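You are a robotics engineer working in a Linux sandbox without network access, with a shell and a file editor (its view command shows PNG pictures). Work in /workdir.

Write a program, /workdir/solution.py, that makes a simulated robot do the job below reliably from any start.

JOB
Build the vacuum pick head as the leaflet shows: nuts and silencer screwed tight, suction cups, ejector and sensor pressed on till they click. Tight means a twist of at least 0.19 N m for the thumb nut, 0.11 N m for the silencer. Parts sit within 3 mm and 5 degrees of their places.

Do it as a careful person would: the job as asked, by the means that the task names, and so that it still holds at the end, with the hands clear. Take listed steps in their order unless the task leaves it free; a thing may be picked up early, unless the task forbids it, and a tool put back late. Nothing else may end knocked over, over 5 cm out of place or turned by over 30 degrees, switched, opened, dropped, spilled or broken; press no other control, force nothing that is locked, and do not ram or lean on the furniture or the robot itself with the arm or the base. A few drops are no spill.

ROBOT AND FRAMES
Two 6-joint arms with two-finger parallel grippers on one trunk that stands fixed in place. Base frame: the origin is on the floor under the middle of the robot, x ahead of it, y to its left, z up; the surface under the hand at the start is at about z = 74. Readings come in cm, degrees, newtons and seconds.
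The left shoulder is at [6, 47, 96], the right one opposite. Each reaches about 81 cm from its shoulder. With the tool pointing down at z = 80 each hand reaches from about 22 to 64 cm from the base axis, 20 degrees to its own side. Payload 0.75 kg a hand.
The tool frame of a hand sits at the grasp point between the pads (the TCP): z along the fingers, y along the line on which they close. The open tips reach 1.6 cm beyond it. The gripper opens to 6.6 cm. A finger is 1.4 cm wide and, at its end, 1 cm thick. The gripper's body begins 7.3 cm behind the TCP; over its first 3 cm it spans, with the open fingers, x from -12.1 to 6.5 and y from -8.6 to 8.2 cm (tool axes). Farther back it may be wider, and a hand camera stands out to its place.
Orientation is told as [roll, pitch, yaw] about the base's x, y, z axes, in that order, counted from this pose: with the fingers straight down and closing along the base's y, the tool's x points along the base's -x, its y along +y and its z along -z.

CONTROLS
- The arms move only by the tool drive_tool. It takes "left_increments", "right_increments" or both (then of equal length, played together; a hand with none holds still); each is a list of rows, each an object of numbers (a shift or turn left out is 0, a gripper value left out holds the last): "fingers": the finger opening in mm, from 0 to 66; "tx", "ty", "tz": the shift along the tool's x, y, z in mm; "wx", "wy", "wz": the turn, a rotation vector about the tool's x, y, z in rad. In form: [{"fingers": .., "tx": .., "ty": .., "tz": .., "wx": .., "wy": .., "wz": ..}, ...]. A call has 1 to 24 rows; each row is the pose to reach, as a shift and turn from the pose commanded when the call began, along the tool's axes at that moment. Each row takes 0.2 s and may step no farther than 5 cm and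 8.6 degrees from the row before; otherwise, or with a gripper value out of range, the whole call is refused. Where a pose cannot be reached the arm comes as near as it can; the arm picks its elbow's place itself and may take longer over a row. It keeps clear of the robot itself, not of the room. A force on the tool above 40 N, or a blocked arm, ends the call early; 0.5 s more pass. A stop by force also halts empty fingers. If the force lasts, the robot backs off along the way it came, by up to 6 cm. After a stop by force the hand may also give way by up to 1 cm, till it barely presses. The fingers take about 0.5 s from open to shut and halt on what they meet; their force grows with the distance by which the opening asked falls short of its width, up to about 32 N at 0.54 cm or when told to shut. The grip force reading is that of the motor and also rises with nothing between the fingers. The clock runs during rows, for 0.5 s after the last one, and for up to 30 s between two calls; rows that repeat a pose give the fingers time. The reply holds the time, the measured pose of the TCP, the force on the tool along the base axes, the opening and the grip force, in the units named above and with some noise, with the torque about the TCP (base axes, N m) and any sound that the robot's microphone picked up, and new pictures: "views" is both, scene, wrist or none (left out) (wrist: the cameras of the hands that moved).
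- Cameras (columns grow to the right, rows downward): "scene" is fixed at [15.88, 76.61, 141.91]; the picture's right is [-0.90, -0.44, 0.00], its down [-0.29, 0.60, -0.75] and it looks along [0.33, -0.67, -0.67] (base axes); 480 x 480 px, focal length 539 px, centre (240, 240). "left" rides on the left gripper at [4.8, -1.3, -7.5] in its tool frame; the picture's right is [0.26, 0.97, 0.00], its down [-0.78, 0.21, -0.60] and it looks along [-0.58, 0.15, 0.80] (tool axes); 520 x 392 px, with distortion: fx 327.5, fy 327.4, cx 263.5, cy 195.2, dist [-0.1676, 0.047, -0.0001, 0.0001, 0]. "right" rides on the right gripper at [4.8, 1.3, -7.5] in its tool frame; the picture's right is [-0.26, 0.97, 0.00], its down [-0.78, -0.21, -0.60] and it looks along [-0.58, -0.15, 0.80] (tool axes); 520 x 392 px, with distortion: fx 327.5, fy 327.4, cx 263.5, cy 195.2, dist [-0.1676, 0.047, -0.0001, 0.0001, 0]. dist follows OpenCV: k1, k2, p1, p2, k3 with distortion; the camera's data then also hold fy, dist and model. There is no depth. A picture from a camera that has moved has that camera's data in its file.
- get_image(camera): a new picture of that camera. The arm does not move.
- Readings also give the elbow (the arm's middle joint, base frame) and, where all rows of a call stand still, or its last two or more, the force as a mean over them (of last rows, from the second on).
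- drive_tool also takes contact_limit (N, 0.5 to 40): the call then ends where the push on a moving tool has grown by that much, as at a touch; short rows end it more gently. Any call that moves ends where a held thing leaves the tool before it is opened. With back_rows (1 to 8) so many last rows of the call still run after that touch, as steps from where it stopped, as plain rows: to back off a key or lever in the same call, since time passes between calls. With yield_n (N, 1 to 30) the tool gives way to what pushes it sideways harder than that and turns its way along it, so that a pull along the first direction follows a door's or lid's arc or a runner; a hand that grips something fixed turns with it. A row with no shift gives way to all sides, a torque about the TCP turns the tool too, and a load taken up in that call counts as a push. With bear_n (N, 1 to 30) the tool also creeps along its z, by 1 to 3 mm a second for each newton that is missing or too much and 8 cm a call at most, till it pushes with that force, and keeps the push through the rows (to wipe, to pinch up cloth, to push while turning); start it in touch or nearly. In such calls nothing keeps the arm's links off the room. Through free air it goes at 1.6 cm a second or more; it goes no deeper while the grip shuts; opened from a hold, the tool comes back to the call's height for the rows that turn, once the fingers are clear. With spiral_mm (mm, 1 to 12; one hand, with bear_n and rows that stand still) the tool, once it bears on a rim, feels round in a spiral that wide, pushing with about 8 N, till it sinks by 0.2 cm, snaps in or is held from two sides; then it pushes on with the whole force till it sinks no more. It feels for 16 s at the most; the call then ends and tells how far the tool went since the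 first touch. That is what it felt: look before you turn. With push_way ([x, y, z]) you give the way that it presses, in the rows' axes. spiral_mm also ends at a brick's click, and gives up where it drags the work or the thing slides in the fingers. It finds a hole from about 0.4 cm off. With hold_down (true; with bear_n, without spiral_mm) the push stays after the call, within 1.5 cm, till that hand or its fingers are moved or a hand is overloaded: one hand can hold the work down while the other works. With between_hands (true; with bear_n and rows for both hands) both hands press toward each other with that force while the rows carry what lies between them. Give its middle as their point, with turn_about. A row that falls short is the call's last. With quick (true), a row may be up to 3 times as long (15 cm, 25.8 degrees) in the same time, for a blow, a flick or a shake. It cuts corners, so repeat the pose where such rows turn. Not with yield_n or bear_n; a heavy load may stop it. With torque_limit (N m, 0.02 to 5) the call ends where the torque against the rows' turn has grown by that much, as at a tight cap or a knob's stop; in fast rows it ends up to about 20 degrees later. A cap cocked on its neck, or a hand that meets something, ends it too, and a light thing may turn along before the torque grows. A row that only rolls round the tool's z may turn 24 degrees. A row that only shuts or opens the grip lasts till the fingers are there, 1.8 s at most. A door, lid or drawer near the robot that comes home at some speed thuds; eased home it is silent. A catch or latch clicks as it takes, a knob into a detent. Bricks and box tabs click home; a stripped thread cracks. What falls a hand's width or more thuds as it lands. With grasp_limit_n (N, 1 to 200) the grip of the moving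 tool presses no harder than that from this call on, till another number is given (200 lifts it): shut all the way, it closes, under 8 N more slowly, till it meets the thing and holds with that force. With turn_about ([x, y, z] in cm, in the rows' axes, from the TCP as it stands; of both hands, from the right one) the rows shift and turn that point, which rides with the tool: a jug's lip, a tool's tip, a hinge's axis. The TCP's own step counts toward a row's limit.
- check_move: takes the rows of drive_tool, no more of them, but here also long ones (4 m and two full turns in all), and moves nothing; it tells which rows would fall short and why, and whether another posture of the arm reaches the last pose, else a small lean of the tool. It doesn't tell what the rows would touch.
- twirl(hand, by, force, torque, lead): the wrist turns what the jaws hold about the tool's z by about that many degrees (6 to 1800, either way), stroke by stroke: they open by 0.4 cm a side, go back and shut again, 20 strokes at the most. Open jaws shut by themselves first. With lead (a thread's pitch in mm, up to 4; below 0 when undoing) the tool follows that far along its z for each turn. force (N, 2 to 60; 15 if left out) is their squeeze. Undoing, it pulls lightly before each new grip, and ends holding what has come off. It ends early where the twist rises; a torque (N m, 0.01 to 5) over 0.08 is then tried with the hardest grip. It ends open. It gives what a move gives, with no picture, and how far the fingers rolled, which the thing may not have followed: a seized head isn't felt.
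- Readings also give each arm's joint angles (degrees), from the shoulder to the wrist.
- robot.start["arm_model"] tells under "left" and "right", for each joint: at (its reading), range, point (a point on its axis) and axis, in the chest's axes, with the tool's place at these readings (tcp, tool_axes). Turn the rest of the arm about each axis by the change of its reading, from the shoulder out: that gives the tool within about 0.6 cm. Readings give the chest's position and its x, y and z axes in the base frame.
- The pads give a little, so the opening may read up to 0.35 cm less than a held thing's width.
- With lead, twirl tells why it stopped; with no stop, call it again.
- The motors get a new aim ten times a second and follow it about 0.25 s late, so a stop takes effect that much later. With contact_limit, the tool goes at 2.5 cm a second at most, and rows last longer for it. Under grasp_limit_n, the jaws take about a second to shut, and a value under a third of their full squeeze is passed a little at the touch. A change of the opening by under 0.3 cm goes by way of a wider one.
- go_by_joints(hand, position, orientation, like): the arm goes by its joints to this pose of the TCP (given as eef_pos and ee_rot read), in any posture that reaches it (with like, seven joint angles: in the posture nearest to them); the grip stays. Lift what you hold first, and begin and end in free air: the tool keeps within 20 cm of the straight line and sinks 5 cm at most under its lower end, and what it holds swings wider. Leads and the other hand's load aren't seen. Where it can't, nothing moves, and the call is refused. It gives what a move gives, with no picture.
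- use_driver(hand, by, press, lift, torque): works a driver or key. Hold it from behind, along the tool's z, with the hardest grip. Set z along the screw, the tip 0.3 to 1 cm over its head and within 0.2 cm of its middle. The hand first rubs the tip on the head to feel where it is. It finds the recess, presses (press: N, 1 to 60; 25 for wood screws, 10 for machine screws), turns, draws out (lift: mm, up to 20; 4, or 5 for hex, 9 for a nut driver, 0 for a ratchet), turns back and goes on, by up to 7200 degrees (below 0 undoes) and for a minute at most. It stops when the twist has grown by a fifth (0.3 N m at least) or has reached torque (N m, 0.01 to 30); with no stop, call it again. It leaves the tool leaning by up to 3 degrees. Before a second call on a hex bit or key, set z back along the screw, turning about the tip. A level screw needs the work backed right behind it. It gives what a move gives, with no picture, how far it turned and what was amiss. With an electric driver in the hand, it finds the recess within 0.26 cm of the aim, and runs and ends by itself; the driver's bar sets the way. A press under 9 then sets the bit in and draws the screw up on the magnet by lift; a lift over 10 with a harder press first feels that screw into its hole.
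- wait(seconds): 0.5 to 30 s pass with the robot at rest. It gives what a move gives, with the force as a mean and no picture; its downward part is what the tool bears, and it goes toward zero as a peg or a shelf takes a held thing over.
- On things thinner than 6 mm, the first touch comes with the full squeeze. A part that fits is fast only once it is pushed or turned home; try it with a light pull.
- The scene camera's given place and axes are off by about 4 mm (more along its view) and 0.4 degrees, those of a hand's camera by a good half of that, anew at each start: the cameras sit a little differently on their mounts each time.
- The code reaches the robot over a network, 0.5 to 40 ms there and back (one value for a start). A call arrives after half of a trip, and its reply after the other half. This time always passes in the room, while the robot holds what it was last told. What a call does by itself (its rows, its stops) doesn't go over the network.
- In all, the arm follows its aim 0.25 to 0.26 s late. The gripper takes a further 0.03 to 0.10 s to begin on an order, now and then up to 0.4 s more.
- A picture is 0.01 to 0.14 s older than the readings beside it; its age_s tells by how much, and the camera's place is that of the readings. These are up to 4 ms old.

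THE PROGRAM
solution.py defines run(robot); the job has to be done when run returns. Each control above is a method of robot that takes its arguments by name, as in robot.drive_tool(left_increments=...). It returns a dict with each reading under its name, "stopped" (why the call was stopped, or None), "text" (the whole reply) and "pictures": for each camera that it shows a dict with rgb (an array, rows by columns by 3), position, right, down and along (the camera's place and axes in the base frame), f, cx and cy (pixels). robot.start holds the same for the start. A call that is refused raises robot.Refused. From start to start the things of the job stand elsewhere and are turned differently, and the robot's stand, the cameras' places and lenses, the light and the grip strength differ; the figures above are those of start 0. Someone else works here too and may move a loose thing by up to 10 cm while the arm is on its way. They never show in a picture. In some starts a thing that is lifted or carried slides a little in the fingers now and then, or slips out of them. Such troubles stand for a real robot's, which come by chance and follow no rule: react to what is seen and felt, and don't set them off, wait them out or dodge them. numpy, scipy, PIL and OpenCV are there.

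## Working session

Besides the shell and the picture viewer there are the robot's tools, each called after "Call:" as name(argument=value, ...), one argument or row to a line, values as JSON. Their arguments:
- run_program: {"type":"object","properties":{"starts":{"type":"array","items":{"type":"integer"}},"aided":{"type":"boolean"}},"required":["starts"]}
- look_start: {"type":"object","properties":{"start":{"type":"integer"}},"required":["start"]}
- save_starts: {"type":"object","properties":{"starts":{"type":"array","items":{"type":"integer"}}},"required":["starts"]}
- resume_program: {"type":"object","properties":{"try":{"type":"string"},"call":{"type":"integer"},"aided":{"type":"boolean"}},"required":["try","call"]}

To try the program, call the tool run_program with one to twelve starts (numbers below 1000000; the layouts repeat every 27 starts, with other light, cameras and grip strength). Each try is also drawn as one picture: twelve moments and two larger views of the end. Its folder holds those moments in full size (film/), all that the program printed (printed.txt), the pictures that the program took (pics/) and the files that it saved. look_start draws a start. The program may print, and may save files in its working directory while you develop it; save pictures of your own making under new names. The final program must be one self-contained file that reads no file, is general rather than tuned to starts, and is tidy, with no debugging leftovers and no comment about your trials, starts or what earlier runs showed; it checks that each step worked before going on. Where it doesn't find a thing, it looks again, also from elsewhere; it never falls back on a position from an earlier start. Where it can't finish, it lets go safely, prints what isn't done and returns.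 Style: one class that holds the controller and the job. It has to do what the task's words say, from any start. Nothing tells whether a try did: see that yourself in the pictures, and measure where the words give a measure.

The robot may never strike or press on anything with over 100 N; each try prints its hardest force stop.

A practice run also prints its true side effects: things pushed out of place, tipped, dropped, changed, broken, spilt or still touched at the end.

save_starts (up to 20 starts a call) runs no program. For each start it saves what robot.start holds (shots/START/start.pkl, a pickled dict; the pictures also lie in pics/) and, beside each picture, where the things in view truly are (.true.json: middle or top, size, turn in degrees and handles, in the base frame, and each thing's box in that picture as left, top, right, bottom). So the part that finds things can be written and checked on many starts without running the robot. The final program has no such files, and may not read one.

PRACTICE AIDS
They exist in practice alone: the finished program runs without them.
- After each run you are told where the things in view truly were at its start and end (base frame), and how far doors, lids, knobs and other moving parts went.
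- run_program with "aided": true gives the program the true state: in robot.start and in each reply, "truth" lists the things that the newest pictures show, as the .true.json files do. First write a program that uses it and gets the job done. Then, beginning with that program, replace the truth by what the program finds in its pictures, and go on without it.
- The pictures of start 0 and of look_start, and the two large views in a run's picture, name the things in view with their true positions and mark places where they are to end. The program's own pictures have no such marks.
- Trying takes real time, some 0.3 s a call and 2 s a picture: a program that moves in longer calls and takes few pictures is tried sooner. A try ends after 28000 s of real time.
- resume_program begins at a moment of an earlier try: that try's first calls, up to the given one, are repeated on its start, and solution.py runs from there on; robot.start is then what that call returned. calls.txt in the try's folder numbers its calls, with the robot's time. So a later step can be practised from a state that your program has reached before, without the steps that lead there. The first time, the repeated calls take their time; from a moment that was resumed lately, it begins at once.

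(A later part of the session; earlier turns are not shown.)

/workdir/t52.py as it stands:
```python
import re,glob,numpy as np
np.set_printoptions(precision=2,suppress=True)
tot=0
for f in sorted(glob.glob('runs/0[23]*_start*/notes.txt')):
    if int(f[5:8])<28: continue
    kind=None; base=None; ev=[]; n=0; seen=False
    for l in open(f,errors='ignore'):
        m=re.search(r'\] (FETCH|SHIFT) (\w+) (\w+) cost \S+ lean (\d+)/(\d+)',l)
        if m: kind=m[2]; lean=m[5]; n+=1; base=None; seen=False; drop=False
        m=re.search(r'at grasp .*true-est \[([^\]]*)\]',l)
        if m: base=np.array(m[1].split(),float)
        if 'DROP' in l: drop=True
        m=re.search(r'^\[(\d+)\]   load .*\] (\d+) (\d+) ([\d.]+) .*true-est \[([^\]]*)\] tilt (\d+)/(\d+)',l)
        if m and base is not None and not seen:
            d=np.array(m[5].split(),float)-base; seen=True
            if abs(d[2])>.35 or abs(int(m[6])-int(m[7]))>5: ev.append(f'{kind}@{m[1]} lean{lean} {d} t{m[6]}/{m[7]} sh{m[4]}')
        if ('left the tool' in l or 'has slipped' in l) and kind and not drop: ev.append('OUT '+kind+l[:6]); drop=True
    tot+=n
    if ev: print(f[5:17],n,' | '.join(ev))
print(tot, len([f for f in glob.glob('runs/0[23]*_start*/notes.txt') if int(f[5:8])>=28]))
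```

```bash
cd /workdir && cat src/c_parts.py
```

```text
# ---------------------------------------------------------------------------- shapes

PINCHES = ((0.0, 0.5), (0.0, 0.9), (0.0, 1.25))


@dataclass(frozen=True, eq=False)
class Solid:
    """A box, or a cylinder about its z."""
    pose: np.ndarray
    half: np.ndarray
    is_round: bool = False


@dataclass(frozen=True, eq=False)
class Kind:
    """A sort of thing. Its frame lies at the middle of its underside, z up as it is mounted.

    solids are the room it takes. Its outline is that of a profile of (radius, z) corners turned
    about z, or of boxes, and shows the tint above the height plug. Marks are edges on its top,
    underside and side. A grip is (x, y, z, turn about z, width), and a pinch the (x, z) of the
    tool that is brought to it. symmetry is the number of turns about z that leave it the same,
    and lying holds the tilts at which it rests on its side, in degrees.
    """
    name: str
    solids: tuple
    profile: tuple = ()
    boxes: tuple = ()
    tint: tuple = (0.0, 0.0, 0.0)
    plug: float = 0.0
    top_marks: tuple = ()
    under_marks: tuple = ()
    side_marks: tuple = ()
    grips: tuple = ()
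    pinches: tuple = PINCHES
    symmetry: int = 24
    most_lean: float = 180.0
    lying: tuple = (90,)


@dataclass(eq=False)
class Thing:
    kind: Kind
    pose: np.ndarray
    merit: float = 1.0


@dataclass(frozen=True, eq=False)
class Seat:
    """A part's place on the body, and how far above that it meets the mouth of its seat.

    It has entered once it has sunk by depth, if it has a narrow mouth to find. It is made fast by
    a push of up to click newtons, or else by so many turns and a twist.
    """
    kind: Kind
    pose: np.ndarray
    travel: float
    depth: float = 0.35
    click: float = 0.0
    twist: float = 0.0
    turns: float = 0.0


def block(low, high):
    return Solid(shift(*np.add(low, high) / 2), np.subtract(high, low) / 2)


def post(x, y, radius, top):
    return Solid(shift(x, y, top / 2), np.array([radius, radius, top / 2]), True)


def turned(name, profile, grip, width, **more):
    radius, height = np.max(profile, 0)
    return Kind(name, (post(0, 0, radius, height),), profile, grips=((0, 0, grip, 0, width),),
                **more)


def hole(x, y, z, radius, count=20):
    return circle_edge((x, y, z), radius, -BRIGHTER, count)


def rim(z, radius):
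    return circle_edge((0, 0, z), radius, ANY_STEP)


PLATE = ((-14.5, -5.65, 0.0), (14.5, 5.65, 0.6))
BAR = ((-14.0, -4.6, 0.6), (14.0, -1.0, 2.6))
BLOCK = ((-7.5, 1.6, 0.6), (7.5, 5.0, 2.45))
BAR_Y, BLOCK_Y, WASHER_TOP, STUD_TOP = -2.8, 3.3, 2.93, 4.8
PORT_XS, STUD_XS = (-7.5, -2.5, 2.5, 7.5), (-12.4, 12.4)
EJECTOR_X, SENSOR_X = -5.5, 5.5
HOUSING = ((-1.35, -1.05, 0.97), (1.35, 1.05, 3.26))
STRIP_BOX = ((-13.7, -1.4, 0.0), (13.7, 1.4, 0.8))
STEM_TRAY = ((-9.8, -5.5, 0.0), (9.8, 5.5, 0.6))
FITTING_TRAY = ((-8.5, -5.5, 0.0), (8.5, 5.5, 0.6))
REST_BOXES = (((-4.4, -2.0, 0.0), (4.4, 2.0, 0.3)), ((-5.6, -2.8, 0.0), (-4.4, 2.8, 1.2)),
              ((4.4, -2.8, 0.0), (5.6, 2.8, 1.2)))

BODY = Kind("body", (block(*PLATE), block(*BAR), block(*BLOCK),
                     *(post(x, BAR_Y, 0.35, STUD_TOP) for x in STUD_XS)),
            boxes=(PLATE, BAR, BLOCK), symmetry=1, most_lean=45, lying=(),
            grips=tuple((x, BAR_Y, 1.8, face, 3.6) for x in range(-10, 11, 5) for face in (0, 180)))
BODY_BUT_BAR = replace(BODY, solids=BODY.solids[:1] + BODY.solids[2:])
BODY_BUT_STUDS = replace(BODY, solids=BODY.solids[:3])
STUD = turned("stud", ((0.3, 0), (0.3, 4.65), (0.2, STUD_TOP)), 0, 0)
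STEM = turned("stem", ((0.55, 0), (0.55, 1.2), (0.95, 1.2), (0.95, 1.45), (0.6, 1.45), (0.6, 4.25),
                       (0.3, 4.65), (0.28, 5.0), (0.12, 5.2)), 3.2, 1.2, tint=(0.55, 0.25, -0.8),
              pinches=PINCHES + ((0.45, 1.25),), lying=(97,), most_lean=105)
CUP = turned("cup", ((0.78, 0), (0.78, 0.65), (1.12, 0.97), (0.88, 1.24), (1.19, 1.85),
                     (1.19, 1.9)), 1.4, 2.3, tint=(-0.65, 0.75, -0.1),
             under_marks=(hole(0, 0, 0, 0.3), rim(0, 0.75)), lying=(88, 70))
NUT = turned("nut", ((0.68, 0), (0.68, 0.43), (1.27, 0.43), (1.27, 1.5)), 0.95, 2.5,
             top_marks=(hole(0, 0, 1.5, 0.32, 30),),
             under_marks=(hole(0, 0, 0, 0.37, 30), rim(0, 0.68)), lying=(90, 40))
SILENCER = turned("silencer", ((0.45, 0), (0.45, 0.7), (1.08, 0.7), (1.08, 1.2), (1.25, 1.25),
                               (1.25, 4.25), (1.05, 4.5)), 3.0, 2.5, plug=1.2,
                  top_marks=(rim(4.5, 1.05),), under_marks=(rim(0, 0.45), rim(0.7, 1.08)),
                  side_marks=(circle_edge((0, 0, 1.22), 1.22, (0.7, 0.55, 0.35), 60),))
EJECTOR = turned("ejector", ((0.45, 0), (0.55, 0.25), (0.55, 1.35), (0.95, 1.35), (0.94, 3.0),
                             (0.8, 3.2)), 2.4, 1.9, tint=(0.8, -0.25, -0.55), plug=1.35,
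                 under_marks=(hole(0, 0, 0, 0.45),))
SENSOR = Kind("sensor", (block((-1.4, -1.1, 0), (1.4, 1.1, 3.3)),),
              boxes=(HOUSING, ((-0.58, -0.39, 0), (0.58, 0.39, 0.97))), tint=(0.5, 0.3, -0.8),
              plug=0.97, top_marks=tuple(rectangle_edges((-1.05, -0.78), (1.05, 0.78), 3.3,
                                                         -BRIGHTER, 0.15)),
              grips=((0, 0, 2.3, 0, 2.2), (0, 0, 2.3, 90, 2.8)), symmetry=2)
STRIP = Kind("strip", (block(*STRIP_BOX),), boxes=(STRIP_BOX,),
             top_marks=tuple(hole(x, 0, 0.8, 0.7 if x in PORT_XS else 0.37, 16)
                             for x in PORT_XS + STUD_XS),
             grips=tuple((x, 0, 0.5, 0, 2.8) for x in (0, -2, 2, -4.5, 4.5)), symmetry=2,
             most_lean=45, lying=())
STEM_STAND = Kind("stem stand", (block(*STEM_TRAY), *(post(x, 3, 1.05, 1.9) for x in PORT_XS),
                                 *(post(x, -3, 0.3, 1.4) for x in PORT_XS)),
                  boxes=(STEM_TRAY,), tint=-BRIGHTER,
                  top_marks=tuple(hole(x, 3, 1.9, 0.62) for x in PORT_XS))
FITTING_STAND = Kind("fitting stand", (block(*FITTING_TRAY), post(-5.7, 3, 1.05, 2.1),
                                       post(0, 3, 0.95, 1.6), block((4.4, 1.9, 0), (7, 4.1, 1.7)),
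                                       *(post(x, -3, 0.3, 1.4) for x in (-2.9, 2.9))),
                     boxes=(FITTING_TRAY,), tint=-BRIGHTER,
                     top_marks=(hole(-5.7, 3, 2.1, 0.65), hole(0, 3, 1.5, 0.5),
                                hole(5.7, 3, 1.6, 0.6)))
STRIP_REST = Kind("strip rest", tuple(block(*box) for box in REST_BOXES), boxes=REST_BOXES,
                  tint=-BRIGHTER)
STANDS = (STEM_STAND, FITTING_STAND, STRIP_REST)
BOARD = turn(-28 * DEG) @ shift(0, 4, 15)
LEAFLET = Kind("leaflet", (Solid(BOARD, np.array([21.3, 4.0, 15.3])),))
TRAYS = (STEM_STAND, FITTING_STAND)
PEDESTAL = Thing(Kind("pedestal", (block((-20, -36, -10), (18, 36, 11.5)),)), shift(z=TABLE))
CLEARING = Kind("clearing", (post(0, 0, 16, 5),))
# All the room that parts and leaflet may take, kept clear till the table has been looked over.
UNSEEN = Kind("unseen", (block((-50, -70, 0), (30, 70, 9)),
                         Solid(BOARD, np.array([70, 4.0, 15.3]))))

SEATS = (*(Seat(STEM, shift(x, BAR_Y, 1.4), 1.2) for x in PORT_XS),
         Seat(STRIP, shift(0, BAR_Y, WASHER_TOP), 3.67, 0.0),
         *(Seat(NUT, shift(x, BAR_Y, 3.73), 1.07, 0.26, twist=0.19, turns=6) for x in STUD_XS),
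         Seat(SILENCER, shift(0, BLOCK_Y, 1.75), 0.7, 0.22, twist=0.11, turns=3),
         Seat(EJECTOR, shift(EJECTOR_X, BLOCK_Y, 1.1), 1.35, click=21),
         Seat(SENSOR, shift(SENSOR_X, BLOCK_Y, 1.55), 0.9, 0.3, click=21),
         *(Seat(CUP, shift(x, BAR_Y, 6.05), 0.55, 0.25, click=12) for x in PORT_XS))


def corners_of(solid):
    count = 12 if solid.is_round else 4
    angles = (np.arange(count) + 0.5) * 2 * np.pi / count
    ring = np.c_[np.cos(angles), np.sin(angles)] / np.cos(np.pi / count)
    return carry(solid.pose, np.array([(x, y, z) for x, y in ring for z in (-1, 1)]) * solid.half)


def merit_of(thing):
    return thing.merit


def middle_of(thing):
    return (thing.pose @ thing.kind.solids[0].pose)[:3, 3]


def points_of(thing):
    """Points along the edges of a thing's main solid."""
    corners = carry(thing.pose, corners_of(thing.kind.solids[0]))
    count = 96 // len(corners) - 3
    return np.linspace(corners, np.roll(corners, 2, 0), count, endpoint=False).reshape(-1, 3)


def distance_to(solid, local):
    """How far points, given in a solid's own axes, lie outside it."""
    if solid.is_round:
        beyond = np.c_[norm(local[:, :2]), np.abs(local[:, 2])] - solid.half[1:]
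    else:
        beyond = np.abs(local) - solid.half
    return norm(np.maximum(beyond, 0)) + np.minimum(beyond.max(-1), 0)


def room_at(things, points, most=8.0):
    """How far each point is from the nearest of the things, as far as most."""
    flat = np.reshape(points, (-1, 3))
    room = np.full(len(flat), most)
    low, high = flat.min(0, initial=1e3), flat.max(0, initial=-1e3)
    for thing in things:
        for solid in thing.kind.solids:
            pose = thing.pose @ solid.pose
            middle, extent = pose[:3, 3], np.abs(pose[:3, :3]) @ solid.half + most
            if (middle + extent > low).all() and (middle - extent < high).all():
                near = np.flatnonzero(flat[:, 2] < middle[2] + extent[2])
                near = near[(np.abs(flat[near, :2] - middle[:2]) < extent[:2]).all(1)]
                apart = distance_to(solid, carry(inverse(pose), flat[near]))
                room[near] = np.minimum(room[near], apart)
    return room.reshape(np.shape(points)[:-1])


def silhouettes(shot, things):
    mask = np.zeros_like(shot.hidden)
    for thing in things:
        for solid in thing.kind.solids:
            corners = carry(inverse(shot.camera) @ thing.pose, corners_of(solid))
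            if not solid.is_round:
                corners = np.linspace(corners[:, None], corners[None], 7).reshape(-1, 3)
            ahead = corners[corners[:, 2] > 0.5 * norm(corners[:, :2])]
            if len(ahead) > 2:
                paint_hull(mask, project(shot.lens, ahead))
    return mask


def masked(shot, things, margin=1):
    """The shot with these things hidden too."""
    return replace(shot, hidden=shot.hidden | grown(silhouettes(shot, things), margin))


# ---------------------------------------------------------------------------- edges of shapes

def eye_of(shot, pose):
    return (inverse(pose) @ shot.camera)[:3, 3]


def behind_box(eye, points, box):
    """Which points the box hides from the eye."""
    rays = eye - points + 1e-9
    a, b = (np.add(box[0], 0.04) - points) / rays, (np.add(box[1], -0.04) - points) / rays
    leave = np.maximum(a, b).min(1)
    return (np.minimum(a, b).max(1) < leave) & (leave > 0)


@lru_cache
def rings_of(kind):
    return joined([circle_edge((0, 0, z), radius, kind.tint, int(12 + 30 * radius))
                   for radius, z in kind.profile])


def turned_outline(kind, eye):
    """The outline of a part that is round about its z, as seen from the eye."""
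    radii, heights = np.array(kind.profile).T
    edges = [rings_of(kind)]
    for (r0, z0), (r1, z1) in zip(kind.profile, kind.profile[1:]):
        apart = r0 + (r1 - r0) * (eye[2] - z0) / max(z1 - z0, 1e-9)
        if z1 > z0 + 0.2 and abs(apart) < norm(eye[:2]):
            for side in (1, -1):
                spoke = turn(z=bearing(eye) + side * np.arccos(apart / norm(eye[:2])))[:3, 0]
                edges.append(line_edge(r0 * spoke + z0 * UP, r1 * spoke + z1 * UP, kind.tint, 0.15))
    points, tangents, steps = joined(edges)
    sight = unit(eye - points) + 1e-9
    left = unit(np.cross(sight, tangents))
    inward = np.where((left * points)[:, :2].sum(1) < 0, 1, -1)[:, None]
    beside = points - 0.025 * inward * left
    nearest = -(beside * sight)[:, :2].sum(1) / norm(sight[:, :2]) ** 2
    along = np.c_[(heights - beside[:, 2:]) / sight[:, 2:], nearest]
    rays = beside[:, None] + along[..., None] * sight[:, None]
    widths = np.c_[np.tile(radii, (len(rays), 1)), np.interp(rays[:, -1, 2], heights, radii, 0, 0)]
    return chosen((points, tangents * inward, steps), (norm(rays[..., :2]) > widths).all(1))


def box_outline(box, eye, step):
    """The edges of a box that lie between a face turned to the eye and one turned away."""
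    box, edges = np.array(box), []
    spacing = np.clip(np.ptp(box, axis=0).max() / 20, 0.15, 0.5)
    facing = np.array([eye < box[0], eye > box[1]])
    for axis in range(3):
        a, b = (axis + 1) % 3, (axis + 2) % 3
        for i, j in ((0, 0), (0, 1), (1, 0), (1, 1)):
            if facing[i, a] != facing[j, b]:
                ends = box.copy()
                ends[:, a], ends[:, b] = box[i, a], box[j, b]
                inward = np.cross(eye - ends[0], ends[1] - ends[0]) @ (box.mean(0) - ends[0])
                edges.append(line_edge(*ends[::1 if inward > 0 else -1], step, spacing))
    return edges


def edges_of_kind(kind, shot, pose):
    """All that the shot would show of the edges of a thing in this pose."""
    eye = eye_of(shot, pose)
    edges = [turned_outline(kind, eye)] if kind.profile else [hole(0, 0, 0, 0, 0)]
    for box in kind.boxes:
        edges += box_outline(box, eye, kind.tint)
    points, tangents, steps = joined(edges)
    edges = [(points, tangents, steps * (points[:, 2:] >= kind.plug))]
    for marks, side in ((kind.top_marks, 1), (kind.under_marks, -1)):
        edges += [(points, side * tangents, steps) for points, tangents, steps in marks
                  if side * unit(eye - points[0])[2] > 0.3]
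    edges += [chosen(mark, (np.cross(mark[1], UP) * unit(eye - mark[0])).sum(1) > 0.2)
              for mark in kind.side_marks]
    edges = joined(edges)
    for box in kind.boxes:
        edges = chosen(edges, ~behind_box(eye, edges[0], box))
    return edges


@lru_cache
def body_edge_sets():
    """The edges along the top and the foot of bar and block, and those of the holes."""
    tops = (rectangle_edges(*BAR, BAR[1][2], BLUER)
            + rectangle_edges(*BLOCK, BLOCK[1][2], -BRIGHTER))
    feet = (rectangle_edges(*BAR, BAR[0][2], BLUER)
            + rectangle_edges(*BLOCK, BLOCK[0][2], -BRIGHTER))
    holes = [hole(x, BAR_Y, BAR[1][2], 0.63) for x in PORT_XS]
    holes += [circle_edge((x, BAR_Y, WASHER_TOP), 0.8, ANY_STEP) for x in STUD_XS]
    holes += [hole(EJECTOR_X, BLOCK_Y, BLOCK[1][2], 0.65), hole(0, BLOCK_Y, BLOCK[1][2], 0.515)]
    return joined(tops), joined(feet), joined(holes)


def body_edges(shot, pose, details=True):
    """The body's outline in a shot; with details also its inner edges and holes."""
    eye = eye_of(shot, pose)
    tops, feet, holes = body_edge_sets()
    facing = (np.cross(tops[1], UP) * (eye - tops[0])).sum(1) > 0
    sets = [chosen(tops, ~facing), chosen(feet, facing)]
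    if details:
        sets += [holes, chosen((tops[0], tops[1], 0 * tops[2]), facing)]
    edges = joined(sets)
    return chosen(edges, ~behind_box(eye, edges[0], BAR) & ~behind_box(eye, edges[0], BLOCK))


def edges_among(things, kind, shot, pose):
    """The edges of a thing that the things round it do not hide."""
    if kind is BODY_BUT_STUDS:
        edges = joined([body_edges(shot, pose), *rectangle_edges(*PLATE, PLATE[1][2], ANY_STEP, 1)])
    else:
        edges = edges_of_kind(kind, shot, pose)
    edges = chosen(edges, shown(shot, carry(pose, edges[0])))
    points = carry(pose, edges[0])[:, None]
    rays = points + unit(shot.camera[:3, 3] - points) * np.arange(0.2, 9, 0.4)[:, None]
    return chosen(edges, room_at(things, rays, 0.1).min(1, initial=1) > 0.03)


def assembly_edges(seats, shot, pose):
    """The edges that the body shows with these seats filled."""
    pieces = [(BODY_BUT_STUDS, np.eye(4))] + [(STUD, shift(x, BAR_Y)) for x in STUD_XS]
    pieces += [(seat.kind, seat.pose) for seat in seats]
    things, sets = [Thing(kind, pose @ place) for kind, place in pieces], []
    for thing, (kind, place) in zip(things, pieces):
        others = [other for other in things if other is not thing or kind is BODY_BUT_STUDS]
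        points, tangents, steps = edges_among(others, kind, shot, thing.pose)
        sets.append(chosen((carry(place, points), tangents @ place[:3, :3].T, steps),
                           slice(None, None, 2 if kind.profile else 1)))
    return joined(sets)


def about(pose, point, information):
    """Information given in base axes about a point, in the axes of a pose."""
    to_point = adjoint(shift(*-np.asarray(point)) @ pose)
    return to_point.T @ information @ to_point


def fit_thing(shots, kind, guess, prior, reaches, edges_of=edges_of_kind):
    """Fits a thing to the shots; the spin of a round part cannot be seen and is left alone."""
    no_spin = np.diag([0, 0, 1e8 * bool(kind.profile), 0, 0, 0])
    return fit_model(shots, partial(edges_of, kind), guess, prior + no_spin, reaches)


# ---------------------------------------------------------------------------- the gripper

FINGER_OUTLINE = (((1.539, 1.779, -2.0), (0.812, 0.213, 1.627)),
                  ((0.526, -0.007, 1.627), (-0.158, -0.013, 1.62)),
                  ((-0.158, -0.013, 1.62), (-2.206, 0.559, -4.0)))
FINGER_BLADE = np.array([(0.82, 0, 1.63), (0.82, 0.21, 1.63), (-0.16, 0, 1.63),
                         (-0.16, 0.2, 1.63), (1.95, 2.65, -4.0), (2.2, 0.2, -4.3),
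                         (-3.2, 0.8, -6.7), (-3.2, 2.6, -6.7), (1.0, 2.6, -6.7)])
FINGER_KNUCKLE = np.array([(1.65 + 1.15 * np.cos(a), y, -4.9 + 1.15 * np.sin(a))
                           for a in np.arange(12) * np.pi / 6 for y in (0.45, 2.7)]
                          + [(x, y, -7.0) for x in (0.0, 2.2) for y in (0.6, 2.7)])
# Rows of z, lowest x, highest x and thickness.
FINGER_SECTIONS = np.array([(-7.3, -3.2, 2.4, 2.7), (-5.8, -2.9, 2.8, 2.7), (-4.5, -2.4, 2.8, 2.7),
                            (-3.2, -1.9, 1.9, 2.3), (-2.0, -1.5, 1.6, 1.8), (-1.0, -1.1, 1.35, 1.4),
                            (-0.2, -0.8, 1.2, 1.1), (0.5, -0.55, 1.05, 0.85),
                            (1.1, -0.35, 0.95, 0.65), (1.62, -0.2, 0.85, 0.5)])
# Rows of x, y, z and radius: rail, camera, counterweight and wrist.
PALM_BALLS = np.array([(x, y, -8.7, 1.5) for x in (-1.0, 1.0) for y in np.linspace(-7.2, 7.2, 9)]
                      + [(5.3, y, -8.3, 1.4) for y in (-1.3, 0.0, 1.3)]
                      + [(x, y, -11.7, 2.3) for x in (-10.0, -7.0, -4.0) for y in (-0.8, 0.8)]
                      + [(-1.0, 0.0, z, 4.3) for z in (-13.0, -17.0, -21.0)])


def on_finger(points, gap, side):
    return np.add(points, (0, gap / 2, 0)) * (1, side, 1)


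def finger_edges(shot, _):
    return joined([line_edge(*on_finger(ends, shot.gap, side)[::side], -BRIGHTER, 0.2)
                   for side in (1, -1) for ends in FINGER_OUTLINE])


def finger_mask(lens, shape, mount, gap, margin):
    mask = np.zeros(shape, np.uint8)
    for side in (1, -1):
        for piece in (FINGER_BLADE, FINGER_KNUCKLE):
            corners = carry(inverse(mount), on_finger(piece, gap, side))
            between = np.linspace(corners[:, None], corners[None], 5).reshape(-1, 3)
            paint_hull(mask, project(lens, between))
    return grown(mask, margin)


def edges_past_fingers(kind, shot, pose):
    """The edges of a part between the fingers that these do not hide, all in the tool's axes."""
    edges = edges_of_kind(kind, shot, pose)
    points = carry(pose, edges[0])
    x, y, z = np.linspace(points, shot.camera[:3, 3], 40)[1:30].T
    low, high, thick = (np.interp(z, FINGER_SECTIONS[:, 0], column)
                        for column in FINGER_SECTIONS.T[1:])
    depth = np.abs(y) - shot.gap / 2
    inside = (z < 1.7) & (x > low) & (x < high + 0.05) & (depth > -0.03) & (depth < thick)
    return chosen(edges, ~inside.any(1))


def finger_points(narrow, wide):
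    """Points round the room that the fingers take between these two openings."""
    return np.array([(x, side * y, z) for z, low, high, thick in FINGER_SECTIONS
                     for x in np.linspace(low, high, 2 + int((high - low) / 1.1))
                     for y in (narrow / 2, (narrow + wide) / 4 + thick / 2, wide / 2 + thick)
                     for side in (1, -1)])


def gripper_room(tools, narrow, wide, things, most, load=()):
    """For each tool pose, how far the gripper and its load's points stay off things and table."""
    fingers = np.vstack([finger_points(narrow, wide), np.reshape(load, (-1, 3))])
    fingers, balls = carry_all(tools, fingers), carry_all(tools, PALM_BALLS[:, :3])
    fingers = np.minimum(room_at(things, fingers, most), fingers[..., 2] - TABLE + 0.2)
    balls = np.minimum(room_at(things, balls, most + 5), balls[..., 2] - TABLE)
    return np.minimum(fingers.min(-1), (balls - PALM_BALLS[:, 3] - 0.5).min(-1))


# ---------------------------------------------------------------------------- grasps

OPENING, LEAST_ROOM = 1.3, 0.18


def spins_of(kind):
    return np.array([turn(z=2 * np.pi * i / kind.symmetry) for i in range(kind.symmetry)])


@lru_cache
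def grasps_of(kind):
    """Tool poses in a part's frame, indexed [grasp, spin], with each grasp's width and cost.

    A grasp leans the tool about the line on which the fingers close, and has the part more or
    less deep between them. Spins that leave the part the same leave the grasp the same. At a
    pinch, a part that lies may be taken by its two ends.
    """
    grips = [(flat_pose(x, y, face * DEG, z), width, lean, 0.003 * abs(lean) + 0.02 * x ** 2)
             for x, y, z, face, width in kind.grips
             for lean in np.arange(-kind.most_lean, kind.most_lean + 1, 7.5)]
    if kind.lying:
        endwise = kind.solids[0].pose @ turn(-kind.lying[0] * DEG)
        grips += [(endwise, 2 * kind.solids[0].half[2], lean, 8.0)
                  for lean in (range(-45, 46, 15) if kind.profile else range(0, 180, 10))]
    grasps = [(spins_of(kind) @ grip @ turn(y=-lean * DEG) @ TOOL_DOWN @ shift(-x, 0, -z), width,
               cost + 0.6 * (x + z)) for grip, width, lean, cost in grips for x, z in kind.pinches]
    return tuple(map(np.array, zip(*grasps)))


def seated(kind, held):
    """A part's pose in the tool's axes, once the flat pads have centred and aligned it."""
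    closing = held[1, :3]
    endwise = abs(closing[2]) > 0.7
    across = closing * (np.eye(3)[np.abs(closing).argmax()] if endwise or not kind.profile
                        else (1, 1, 0))
    grip = kind.solids[0].pose[:3, 3] if endwise else kind.grips[0][:3]
    pose = held @ swing(across, closing)
    return shift(*carry(held, grip) * (1, 0, 1) - carry(pose, grip)) @ pose


def upside_down(kind, pose):
    middle = kind.solids[0].pose
    return pose @ middle @ turn(np.pi) @ inverse(middle)


def is_askew(part):
    """Whether this is the strip, with one long edge higher than the other."""
    return part.kind is STRIP and abs(part.pose[2, 1]) > 0.15


def level(part):
    """The pose that a part is grasped by: its own, or for a strip askew that of one lying flat."""
    if is_askew(part):
        return flat_pose(*middle_of(part)[:2], bearing(part.pose[:3, 0]))
    return part.pose
```

```bash
cd /workdir && cat src/c_scene.py; cat src/z_dev.py; cat off.py fn.sh
```

```text
# ---------------------------------------------------------------------------- finding things

MAP_LOW, MAP_HIGH, MAP_STEP = np.array([4.0, -78.0]), np.array([98.0, 78.0]), 0.4
FLAT = firmness((0.05 * DEG, 0.05 * DEG, 4 * DEG), (1.0, 1.0, 0.03))


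def map_points():
    axes = [np.arange(low, high, MAP_STEP) for low, high in zip(MAP_LOW, MAP_HIGH)]
    return np.stack(np.meshgrid(*axes, [TABLE], indexing="ij"), -1)[:, :, 0]


def mosaic(shots, z):
    """A map of the level z, each place from the nearest camera, and where it is known."""
    points = map_points()
    rgb, nearest = np.zeros(points.shape, np.float32), np.full(points.shape[:2], np.inf)
    for shot in shots:
        view, known = top_view(shot, MAP_LOW, MAP_HIGH, z, MAP_STEP)
        away = np.where(known, norm(points[..., :2] - shot.camera[:2, 3]), np.inf)
        rgb[away < nearest] = view[away < nearest]
        nearest = np.minimum(nearest, away)
    return rgb, nearest < np.inf


def hues(rgb):
    """Brightness, and how green, how red and how yellow the colours are beside the table's."""
    light = rgb.mean(-1)
    red, green, blue = np.moveaxis(rgb, -1, 0) / (light + 0.15)
    return light, green - np.maximum(red, blue), red - green, np.minimum(red, green) - blue


def outside(box, x, y):
    """How far places lie outside a box, seen from above."""
    (left, near, _), (right, far, _) = box
    return np.maximum(np.maximum(left - x, x - right), np.maximum(near - y, y - far))


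def over(box, points, margin=0.0):
    return outside(box, points[..., 0], points[..., 1]) < -margin


def ringed(distance):
    """A pattern that asks for a feature within a shape, and for its lack round it."""
    return (distance < 0) - 0.7 * ((distance > 0.3) & (distance < 1.8))


def search_map(features, pattern, half, yaws, allowed=True):
    """The flat pose at which a pattern(x, y) best fits maps of features, and its merit up to 1."""
    cells = int(half / MAP_STEP)
    grid = MAP_STEP * np.moveaxis(np.mgrid[-cells:cells + 1, -cells:cells + 1], 0, -1)
    features = np.pad(np.dstack(features).astype(np.float32), ((cells,), (cells,), (0,)))
    best = (-np.inf, None)
    for yaw in yaws:
        weights = np.dstack(pattern(*np.moveaxis(grid @ turn(z=yaw)[:2, :2], -1, 0)))
        weights = (weights / np.abs(weights).sum()).astype(np.float32)
        merits = np.where(allowed, cv2.matchTemplate(features, weights, cv2.TM_CCORR), -1)
        cell = np.unravel_index(merits.argmax(), merits.shape)
        if merits[cell] > best[0]:
            best = merits[cell], flat_pose(*(MAP_LOW + MAP_STEP * np.array(cell)), yaw)
    return best[1], best[0]


def search_body(shots, centre, radius, yaws, covered=False):
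    """The flat pose near centre that best explains the blue and the black, and its merit.

    covered tells that the strip lies on the blue bar.
    """
    rgb, known = mosaic(shots, TABLE + 2.3)
    light = rgb.mean(2)
    tint = (rgb[..., 2] - rgb[..., 0]) / (3 * light + 0.3)
    blue = tint - np.median(np.append(tint[known & (light > 0.7)], 0)) > 0.075
    dark = ~blue & (light < 0.7)

    def pattern(x, y):
        bar = outside(BAR, x, y)
        within = (bar < 0) * np.where(covered & (bar < -0.5), -0.2, 1)
        return [within - 0.3 * (abs(bar - 1.4) < 0.6), 0.4 * (outside(BLOCK, x, y) < 0)]

    return search_map([(2 * blue - 1) * known, (2 * dark - 1) * known], pattern, 16, yaws,
                      norm(map_points()[..., :2] - centre[:2]) < radius)


def view_cost(shot, point):
    """The camera's distance from a point, and much more where it is partly hidden."""
    return norm(shot.camera[:3, 3] - point) + 200 * (~shown(shot, point + ring_of(2.2))).mean()


def nearest_shots(shots, point, count):
    """The best few views of a point."""
    costs = [view_cost(shot, point) for shot in shots]
    return [shots[i] for i in np.argsort(costs)[:count] if costs[i] <= max(90, min(costs))]


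def fullest_shots(shots, points, count):
    """The few shots that show most of a large thing's points."""
    shares = [shown(shot, points).mean() for shot in shots]
    return [shots[i] for i in np.argsort(shares)[::-1][:count] if shares[i] >= 0.5 * max(shares)]


def find_table(shots):
    """The box of the table's top, as far back as the arms have work to do."""
    rgb, known = mosaic(shots, TABLE)
    light = np.ma.array(rgb.mean(2), mask=~known)
    x, y = map_points()[:, 0, 0], map_points()[0, :, 1]
    ahead = np.ma.median(light[:, np.abs(y) < 45], axis=1).filled(0)
    rise = (ahead[2:] - ahead[:-2]) * (x[1:-1] < 34) * (ahead[2:] > 0.7)
    near = x[1:-1][rise.argmax()]
    beside = np.ma.median(light[(x > near + 2) & (x < 80)], axis=0).filled(0) < 0.55
    return ((near, y[beside & (y < -45)].max(initial=-65), 0),
            (79.0, y[beside & (y > 45)].min(initial=65), 0))


def find_leaflet(shots):
    """The leaflet, by the foot of its cream board; its frame lies at the middle of that foot."""
    rgb, known = mosaic(shots, TABLE)
    light, _, _, yellow = hues(rgb)
    cream = (light > 0.8) & (yellow > 0.035) & (yellow < 0.3)
    foot = ((-21, 0, 0), (21, 9, 0))

    def pattern(x, y):
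        return [(y < 2.5) * ringed(outside(foot, x, y)) + 0.2 * (outside(foot, x, y) < 0)]

    pose, merit = search_map([(2 * cream - 1) * known], pattern, 24, np.arange(-125, -54) * DEG,
                             map_points()[..., 0] > 50)
    return Thing(LEAFLET, pose, merit)


def find_stand(shots, kind, table, others):
    """A dark stand of this kind: the likeliest dark patches are tried till its edges fit one."""
    shots = [masked(shot, others) for shot in shots]
    rgb, known = mosaic(shots, TABLE + 0.8)
    known &= over(table, map_points()) & (np.ptp(rgb, axis=2) < 0.2)
    tried, found = np.zeros_like(known), []

    def pattern(x, y):
        return [ringed(np.min([outside(box, x, y) for box in kind.boxes], 0))]

    for level in (0.66, 0.66, 0.8, 0.8, 0.55):
        dark = np.clip((level - rgb.mean(2)) / 0.08, -1, 1) * known
        pose, _ = search_map([dark], pattern, 13, np.arange(-180, 0, 4) * DEG, ~tried)
        views = nearest_shots(shots, pose[:3, 3], 2)
        for yaw in (0, np.pi):
            fit = fit_thing(views, kind, pose @ turn(z=yaw), FLAT, (12, 8, 5, 3, 2))
            found.append(Thing(kind, fit.pose, fit.share))
        if max(map(merit_of, found)) > 0.8:
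            break
        tried = (level == 0.66) & (norm(map_points() - pose[:3, 3]) < 5) & ~tried.any()
    return max(found, key=merit_of)


def find_strip(shots, table, others):
    """The strip: the likeliest pale bars are tried till its edges and holes fit one."""
    rgb, known = mosaic([masked(shot, others) for shot in shots], TABLE + 1.5)
    known &= over(table, map_points())
    light, _, _, yellow = hues(rgb)
    around = cv2.medianBlur(np.uint8(100 * np.where(known, light, 1).clip(0.8, 2.5)), 31) / 100
    pale = np.clip(8 * (light - around - 0.03) + 12 * np.clip(yellow - 0.03, -0.02, 0.05), -1, 1)
    found = []

    def pattern(x, y):
        return [ringed(outside(STRIP_BOX, x, y))]

    while len(found) < 4 and max(map(merit_of, found), default=0) < 0.7:
        pose, _ = search_map([pale * known], pattern, 16, np.arange(0, 180, 2) * DEG)
        views = {id(shot): shot for x in (-9, 0, 9)
                 for shot in nearest_shots(shots, carry(pose, (x, 0, 1)), 2)}
        found.append(fitted_strip(list(views.values()), pose))
        pale[over(STRIP_BOX, carry(inverse(pose), map_points()))] = -1
    return max(found, key=merit_of)


def fitted_strip(shots, guess):
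    """The strip about there: on the table, on its rest, or askew between the two."""
    flat, found = flat_pose(*guess[:2, 3], bearing(guess[:3, 0])), []
    for z, roll in ((0, 0), (1.2, 0), (0.65, 28), (0.65, -28)):
        prior = firmness(((3 if roll else 0.1) * DEG, 3 * DEG, 5 * DEG), (1.0, 1.0, 0.3))
        fit = fit_thing(shots, STRIP, flat @ shift(z=z) @ turn(roll * DEG), prior, (12, 8, 5, 3, 2))
        sunk = TABLE - (fit.pose[2, 3] if not roll else lowest_point(STRIP, fit.pose))
        pose = shift(z=sunk * (sunk > -0.3)) @ fit.pose
        found.append(Thing(STRIP, pose, fit.share - 0.05 * bool(roll)))
    return max(found, key=merit_of)


def lowest_point(kind, pose):
    if kind.profile:
        return carry(pose, rings_of(kind)[0])[:, 2].min()
    return min(carry(pose, corners_of(block(*box)))[:, 2].min() for box in kind.boxes)


def attitudes(kind, spins):
    """The ways a part may stand or lie, upright first, each turned in so many steps."""
    spins = [turn(z=2 * np.pi * i / spins) for i in range(spins)]
    standing = spins[:1] if kind.profile else spins[:len(spins) // 2]
    rolls = [np.eye(4)] + [turn(z=np.pi / 2)] * (not kind.profile)
    return (standing + [spin @ turn(np.pi) for spin in standing]
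            + [spin @ turn(tilt * DEG) @ roll for spin in spins for tilt in kind.lying
               for roll in rolls])


def resting(kind, attitude, place, floor):
    """The pose of a part in this attitude with its middle over the place."""
    pose = shift(*place[:2]) @ attitude @ inverse(kind.solids[0].pose)
    return shift(z=floor - lowest_point(kind, pose)) @ pose


def floors_at(supports, place, margin):
    """The levels that a part may stand on at about this place."""
    floors = [(TABLE, -np.inf)]
    for thing in supports:
        x, y, _ = carry(inverse(thing.pose), place)
        floors += [(thing.pose[2, 3] + box[1][2], outside(box, x, y)) for box in thing.kind.boxes]
    lowest = max(z for z, apart in floors if apart < -margin)
    return [z for z, apart in floors if apart < margin and z >= lowest]


def oddity(part, supports):
    """How much less likely this pose of a part is than standing upright."""
    tilt = angle_between(part.pose[:3, 2], UP) / DEG
    lowest = lowest_point(part.kind, part.pose)
    afloat = min(abs(lowest - floor) for floor in floors_at(supports, middle_of(part), 0.7))
    askew = min(abs(tilt - usual) for usual in (0, 180) + part.kind.lying)
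    return 0.12 * (tilt > 10) + 0.4 * max(afloat - 0.15, 0) + 0.01 * max(askew - 8, 0)


def recognise(shots, kind, sighting, supports):
    """The pose of a part of this kind that best explains what is seen along a line of sight.

    sighting(z) gives the place where that line crosses the level z.
    """
    reach = min(0.9 * shots[0].lens[0] / norm(shots[0].camera[:3, 3] - sighting(TABLE)), 16)
    spot = kind.solids[0].pose[:3, 3] + kind.plug / 2 * UP

    def fitted(guess, reaches):
        standing = abs(guess[2, 2]) > 0.99
        tilt = 0.2 * DEG if standing else 3 * DEG
        prior = firmness((tilt, tilt, 20 * DEG), (1, 1, 0.05 if standing else 0.1))
        fit = fit_thing(shots, kind, guess, about(guess, carry(guess, spot), prior), reaches)
        return Thing(kind, fit.pose, fit.share - oddity(Thing(kind, fit.pose), supports))

    found, usual = [], attitudes(kind, 12)
    between = [turn(z=15 * DEG) @ attitude for attitude in usual if abs(attitude[2, 2]) < 0.99]
    for i, attitude in enumerate(usual + between * (kind is not NUT)):
        if attitude[2, 2] < 0.99 and max(map(merit_of, found)) > (0.8 if i < len(usual) else 0.62):
            break
        for floor in floors_at(supports, sighting(TABLE + 1.8), 1.5):
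            guess = resting(kind, attitude, (0, 0), floor)
            for share in (0, 0.45, 0.9) if abs(attitude[2, 2]) > 0.99 else (0,):
                seen = carry(guess, spot) + share * kind.solids[0].half[2] * UP
                found.append(fitted(shift(*sighting(seen[2]) - seen) @ guess,
                                    (reach, reach * 0.7, reach * 0.4, 3, 2)))
    found += [fitted(part.pose, (reach * 0.6, reach * 0.4, 3, 2))
              for part in sorted(found, key=merit_of)[-3:] if part.merit < 0.85]
    return max(found, key=merit_of)


def blobs_of(mask, scale, least):
    """The middles of the patches that have about a part's size."""
    mask = cv2.morphologyEx(mask.astype(np.uint8), cv2.MORPH_CLOSE, np.ones((5, 5), np.uint8))
    _, _, stats, middles = cv2.connectedComponentsWithStats(mask)
    return [middle for area, middle in zip(stats[1:, cv2.CC_STAT_AREA], middles[1:])
            if least < area / scale[int(middle[1]), int(middle[0])] ** 2 < 30]


def bores_in(shot, light, free):
    """Pixels that are dark amid an even, lighter ring of a nut's size."""
    soft = cv2.GaussianBlur(light, (0, 0), 1.0)
    darkest = (soft == cv2.erode(soft, np.ones((7, 7), np.uint8))) & free
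    darkest &= cv2.morphologyEx(soft, cv2.MORPH_BLACKHAT, np.ones((21, 21), np.uint8)) > 0.08
    pixels = np.argwhere(darkest)[:, ::-1]
    if not len(pixels):
        return []
    rings = on_level(shot, pixels, TABLE + 1.6)[:, None] + ring_of(0.8, 12)
    around = np.sort(sample(light, pixels_of(shot, rings)), 1)
    dimmest, brightest, inside = around[:, 1], around[:, -2], light[darkest]
    return pixels[(inside < 0.85 * dimmest) & (dimmest > 0.6)
                  & (brightest - dimmest < 0.8 * (dimmest - inside))]


def open_ground(shot, known, area):
    """Which pixels show the area and nothing known, and the pixels to a cm there."""
    eye = shot.camera[:3, 3]
    rays = on_level(shot, np.dstack(np.indices(shot.hidden.shape)[::-1]), TABLE + 1) - eye
    within = over(area, eye + rays) | over(area, eye + rays * (1 + 2.5 / rays[..., 2:]))
    scale = shot.lens[0] / norm(rays)
    return within & (scale > 5) & (masked(shot, known, 3).hidden == 0), scale


def telltale_spots(known, area, shot):
    """Pixels that show the colour or the bore of a part, each with the kinds that it may be."""
    light, green, red, yellow = hues(cv2.GaussianBlur(shot.rgb, (0, 0), 0.8))
    untinted = [thing for thing in known if thing.kind in (BODY, STRIP)]
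    free, scale = open_ground(shot, [thing for thing in known if thing not in untinted], area)
    tints = ((green > 0.14, (CUP,)), (red > 0.4, (EJECTOR,)),
             ((yellow > 0.22) & (red < 0.4) & (green < 0.1), (STEM, SENSOR)))
    spots = [(pixel, kinds) for mask, kinds in tints for pixel in blobs_of(mask & free, scale, 0.8)]
    free &= grown(np.any([mask for mask, _ in tints], 0).astype(np.uint8), 4) == 0
    free &= masked(shot, untinted, 3).hidden == 0
    cream = free & (yellow > 0.04) & (light > 0.6)
    spots += [(pixel, (SILENCER,)) for pixel in blobs_of(cream, scale, 1.5)]
    return spots + [(pixel, (NUT,)) for pixel in bores_in(shot, light, free)]


def strange_spots(known, trays, area, kinds, shot):
    """Pixels amid edges that nothing known explains, as places to look for these kinds."""
    posts = [Thing(replace(tray.kind, solids=tray.kind.solids[1:]), tray.pose) for tray in trays]
    free, scale = open_ground(shot, known + posts, area)
    covered = silhouettes(shot, trays)
    free &= (grown(covered, 5) & grown(1 - covered, 9)) == 0
    slope = np.hypot(*np.gradient(cv2.GaussianBlur(shot.rgb.mean(2), (0, 0), 1.0)))
    return [(pixel, kinds) for pixel in blobs_of(free & (slope > 0.03), scale, 2.0)]


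def find_parts(shots, spots_in, supports):
    """The small loose parts at the spots that spots_in(shot) gives, the likeliest first."""
    def awkwardness(spot):
        shot, pixel, kinds = spot
        return NUT in kinds, view_cost(shot, on_level(shot, pixel, TABLE + 1.5))

    parts, spots = [], [(shot, *spot) for shot in shots for spot in spots_in(shot)]
    for shot, pixel, kinds in sorted(spots, key=awkwardness):
        line = np.array([on_level(shot, pixel, TABLE + z) for z in np.arange(0.5, 4.6, 0.5)])
        if room_at([part for part in parts if part.merit > 0.55], line).min() > 0.5:
            others = [view for view in nearest_shots(shots, line[2], 2) if view is not shot]
            sighting = partial(on_level, shot, pixel)
            parts.append(max((recognise([shot] + others[:1], kind, sighting, supports)
                              for kind in kinds), key=merit_of))
    parts.sort(key=merit_of, reverse=True)
    return [part for i, part in enumerate(parts) if room_at(parts[:i], middle_of(part)) > 0.5]


def count_of(kind, things):
    return sum(thing.kind is kind for thing in things)


def without(items, *unwanted):
    return [item for item in items if item not in unwanted]



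# ============================================================================ development only
import pickle as _pk, time as _time, os as _os, traceback as _tb
cv2.setNumThreads(1)
_N = [0]; _TRUTH = [None]
_TXT = open("notes.txt", "w")
np.set_printoptions(linewidth=300, suppress=True, precision=2)
def note(*a):
    print(f"[{_N[0]}]", *(round(float(x), 2) if isinstance(x, (float, np.floating)) else x for x in a), file=_TXT, flush=True)
class _Recorder:
    def __init__(s, robot):
        s._r = robot; s.start = robot.start; s.Refused = robot.Refused; s.keep("start", {}, robot.start)
    def keep(s, n, k, o):
        o = dict(o)
        if o.get("truth") is not None and o.get("pictures"): _TRUTH[0] = o["truth"]
        if o.get("pictures"):
            o["pictures"] = {c: {**p, "rgb": cv2.imencode(".png", p["rgb"], [cv2.IMWRITE_PNG_COMPRESSION, 1])[1]} for c, p in o["pictures"].items()}
        with open("log.pk", "ab") as f: _pk.dump((n, k, o), f)
    def __getattr__(s, n):
        def f(**k):
            o = getattr(s._r, n)(**k); _N[0] += 1; s.keep(n, k, o)
            if o.get("stopped") and "torque grew" not in o["stopped"]: note("STOP", n, o["stopped"][:150])
            if "out of reach" in o["text"]: note("REACH", [l[-90:] for l in o["text"].splitlines() if "out of reach" in l])
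            h = [l for l in o["text"].splitlines() if "heard" in l and "snap" not in l]
            if h: note("SOUND", h)
            return o
        return f
_NAME = {'stem': 'brass stem', 'cup': 'suction cup', 'nut': 'thumb nut', 'ejector': 'ejector cartridge', 'sensor': 'vacuum sensor', 'strip': 'retaining strip', 'body': 'pick head body', 'leaflet': 'pick head leaflet'}
def _true(name, p):
    return min([t for t in _TRUTH[0] or [] if t["name"] == _NAME.get(name, name)], key=lambda t: norm(np.subtract(t["centre"], p)), default=None)
def report(b, things=None):
    out = []
    for t in (b.fixtures + b.loose if things is None else things):
        m = middle_of(t); tilt = angle_between(t.pose[:3, 2], UP) / DEG
        out.append("%s(%.0f,%.0f,%.1f%s m%.2f)" % (t.kind.name[:3], m[0], m[1], t.pose[2, 3] - TABLE, " t%.0f" % tilt if tilt > 2 else "", t.merit))
    return " ".join(out)
def describe(part, move):
    T = grasps_of(part.kind)[0][move.grasp, move.spin]; W = part.pose @ T
    return "%s cost %.1f lean %.0f/%.0f grip %s -> %s" % (move.hand, move.cost, np.degrees(np.arccos(-T[2, 2])), np.degrees(np.arccos(np.clip(-W[2, 2], -1, 1))), T[:3, 3], "seat" if move.rest is None else "%s %.1f" % (move.rest[:3, 3], move.rest[2, 2]))
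def truth_in_tool(b, hand, part):
    pose = b.tool(hand) @ part.pose if isinstance(part, Load) else part.pose
    m = middle_of(Thing(part.kind, pose)); t = _true(part.kind.name, m)
    return "" if t is None else "true-est %s tilt %s/%.0f" % (t["centre"] - m, t["tilt"], angle_between(pose[:3, 2], UP) / DEG)
_BIAS = [np.zeros(3)]
def mark_bias(b, seat):
    """true minus estimated place of the load's foot, relative to the seat, at the last picture"""
    _BIAS[0] = np.zeros(3) * np.nan
    pose = b.tool(b.load.hand) @ b.load.pose; m = middle_of(Thing(seat.kind, pose))
    t = _true(seat.kind.name, m); B = _true("body", (0, 0, 0))
    if t is None or B is None: return
    true_seat = (flat_pose(*B["centre"][:2], B["yaw"] * DEG) @ seat.pose)[:3, 3]
    _BIAS[0] = (t["centre"] - m) - (true_seat - (b.body @ seat.pose)[:3, 3])
def true_miss(b, seat):
    return "TRUE %s" % ((b.tool(b.load.hand) @ b.load.pose)[:3, 3] - (b.body @ seat.pose)[:3, 3] + _BIAS[0] - seat.travel * UP)
def truth_on_body(b, part, fresh=False):
    if not fresh: return ""
    t = _true(part.kind.name, middle_of(part)); B = _true("body", (0, 0, 0))
    if t is None or B is None: return ""
    return "true %s tilt %s yaw %.0f" % (carry(inverse(flat_pose(*B["centre"][:2], B["yaw"] * DEG)), t["centre"]), t["tilt"], (t["yaw"] - B["yaw"]) % 360)
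_KINDS = {k: v for k, v in globals().items() if isinstance(v, Kind)}
def _plain(x):
    if isinstance(x, Kind): return {"__kind": [k for k, v in _KINDS.items() if v is x][0]}
    if isinstance(x, Seat): return {"__seat": SEATS.index(x)}
    if hasattr(x, "__dataclass_fields__"): return {"__cls": type(x).__name__, **{k: _plain(v) for k, v in x.__dict__.items()}}
    if type(x) is dict: return {k: _plain(v) for k, v in x.items() if k not in ("pictures",)}
    if type(x) in (list, tuple): return type(x)(_plain(v) for v in x)
    return x
def _rich(x):
    if type(x) is dict:
        if "__kind" in x: return _KINDS[x["__kind"]]
        if "__seat" in x: return SEATS[x["__seat"]]
        d = {k: _rich(v) for k, v in x.items() if k != "__cls"}
        if "__cls" in x:
            o = object.__new__(globals()[x["__cls"]]); o.__dict__.update(d); return o
        return d
    if type(x) in (list, tuple): return type(x)(_rich(v) for v in x)
    return x
def checkpoint(b, name):
    _pk.dump(_plain({k: v for k, v in b.__dict__.items() if k != "robot"}), open(f"ck_{name}.pkl", "wb")); note("CK", name, "clock", b.state["clock"], "cpu %.0f" % _time.process_time())
def restore(robot, path):
    b = object.__new__(PickHeadBuilder); b.__dict__.update(_rich(_pk.load(open(path, "rb")))); b.robot = robot
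    return b
_run = run
def run(robot):
    t = _time.time()
    try: _run(_Recorder(robot))
    except Exception:
        note(_tb.format_exc()); print(_tb.format_exc()[-400:])
    note("real %.0f s, cpu %.0f s" % (_time.time() - t, _time.process_time()))
"""offline helpers: replay of logged runs"""
import os; os.environ['OMP_NUM_THREADS']='1'; os.environ['OPENBLAS_NUM_THREADS']='1'
import pickle, glob, sys, time, json
import numpy as np, cv2
from PIL import Image, ImageDraw
from show import sheet
np.set_printoptions(linewidth=200,suppress=True,precision=2)
def source(*parts): return ''.join(open(f'/workdir/src/{p}.py').read() for p in parts)
def load(run,pictures=True):
    out=[]
    with open(f'{run}/log.pk','rb') as f:
        while True:
            try: out.append(pickle.load(f))
            except (EOFError,pickle.UnpicklingError): break
    return out
def dec(p): return {**p,'rgb':cv2.imdecode(p['rgb'],1)} if p['rgb'].ndim<3 else p
class Fake:
    class Refused(Exception): pass
    def __init__(s,start): s.start={**start,'pictures':{c:dec(p) for c,p in start['pictures'].items()}}
def view(shot,k=1,g=125): return cv2.resize(np.clip(shot.rgb*g,0,255).astype(np.uint8),None,fx=k,fy=k,interpolation=cv2.INTER_CUBIC)
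def dots(im,uv,k=1,col=(255,0,0),r=0):
    for q in np.reshape(uv,(-1,2)):
        if np.all(np.abs(q)<3000): cv2.circle(im,tuple(np.round((q+.5)*k-.5).astype(int).tolist()),r,col,-1)
    return im
def replay(G,run,ck='cal'):
    """builder with the checkpoint's calibration, and the run's log"""
    L=load(run); B=G['PickHeadBuilder']; B.init_job=getattr(B,'init_job',lambda s:None)
    b=B(Fake(L[0][2])); d=pickle.load(open(f'{run}/ck_{ck}.pkl','rb'))
    for k in ('offsets','mount','body','grey'): setattr(b,k,d[k])
    return b,L
def shot_at(b,L,i):
    for n,k,o in L[:i+1]: b.state.update(o)
    c=L[i][1].get('camera') or list(L[i][2]['pictures'])[0]
    return b.shot_from(c,dec(L[i][2]['pictures'][c]))
def grid(ims,cols,path='/workdir/tmp/a.png'):
    w=max(i.shape[1] for i in ims); h=max(i.shape[0] for i in ims); R=(len(ims)+cols-1)//cols
    W=np.zeros((R*h,cols*w,3),np.uint8)
    for i,im in enumerate(ims): W[i//cols*h:i//cols*h+im.shape[0],i%cols*w:i%cols*w+im.shape[1]]=im
    Image.fromarray(W).save(path)
def crop(shot,uv,half,k,g=125):
    M=np.array([[k,0,k*(half-uv[0])+(k-1)/2],[0,k,k*(half-uv[1])+(k-1)/2]],float)
    im=cv2.warpAffine(np.clip(shot.rgb*g,0,255).astype(np.uint8),M,(int(2*half*k),)*2,flags=cv2.INTER_CUBIC)
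    return im,(lambda p:np.asarray(p)@M[:,:2].T+M[:,2])
f () 
{ 
    ./last.sh $1 210 | awk -v a=$2 -v b=$3 -F'[][]' '$2>=a && $2<=b' | grep -v -E "survey|inspect"
}
g () 
{ 
    ./last.sh $1 ${4:-210} | awk -v a=$2 -v b=$3 -F'[][]' '$2>=a && $2<=b' | grep -v -E "survey"
}
```

```bash
cd /workdir && python3 t52.py 2>&1 | cut -c1-330; ls runs | grep -E "^03[34]"
```

```text
028_start12/ 16 strip@223 lean31 [0.01 0.03 0.53] t29/0 sh0.65
028_start2/n 21 cup@729 lean7 [0.02 0.01 0.4 ] t1/0 sh0.98
028_start23/ 19 OUT nut[426] 
028_start25/ 11 strip@229 lean0 [-0.3  -0.1  -0.37] t5/1 sh1.0 | silencer@524 lean36 [-0.8  -0.72  0.33] t178/0 sh0.61
028_start3/n 19 stem@122 lean23 [ 0.27 -0.05 -0.37] t0/0 sh0.92 | OUT strip[222] 
028_start4/n 15 nut@279 lean0 [ 0.29 -0.26 -0.62] t2/0 sh0.99
029_start149 20 ejector@882 lean46 [-0.06  0.5  -0.46] t3/0 sh0.94
030_start156 15 strip@201 lean27 [0.14 0.09 0.6 ] t25/0 sh0.63
030_start161 21 ejector@638 lean0 [-0.73 -0.19  0.35] t1/1 sh0.98
030_start170 18 cup@793 lean15 [ 0.22 -0.12  0.71] t1/1 sh1.0
031_start164 22 strip@411 lean14 [-0.01 -0.22  0.12] t178/0 sh0.99 | silencer@727 lean36 [ 0.1  -0.28 -0.36] t4/0 sh0.92
031_start165 8 nut@389 lean0 [ 0.12 -0.07  0.07] t180/0 sh0.73 | OUT nut[423] 
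031_start171 10 nut@424 lean0 [-0.03  0.05  0.02] t163/0 sh0.68
031_start184 13 strip@274 lean29 [-0.24  0.19  0.5 ] t151/0 sh0.63 | strip@297 lean0 [ 0.73 -0.09  0.03] t179/1 sh0.99 | nut@527 lean0 [0.1  0.   0.06] t180/0 sh0.76
031_start187 20 strip@335 lean17 [-0.01  0.11  1.16] t1/0 sh0.99
034_start201 10 strip@278 lean30 [0.07 0.1  0.64] t32/0 sh0.61
034_start202 17 stem@166 lean30 [ 0.37 -0.08 -1.72] t2/0 sh0.25 | stem@257 lean30 [ 0.4   0.2  -0.86] t1/0 sh0.52 | strip@483 lean4 [-0.19 -0.17 -0.48] t1/1 sh0.99 | nut@696 lean11 [-0.02  0.04  0.01] t162/152 sh0.88 | OUT nut[797] 
034_start207 20 OUT stem[229] 
936 56
033_start227
034_start162
034_start165
034_start169
034_start171
034_start172
034_start184
034_start201
034_start202
034_start204
034_start206
034_start207
034_start212
```

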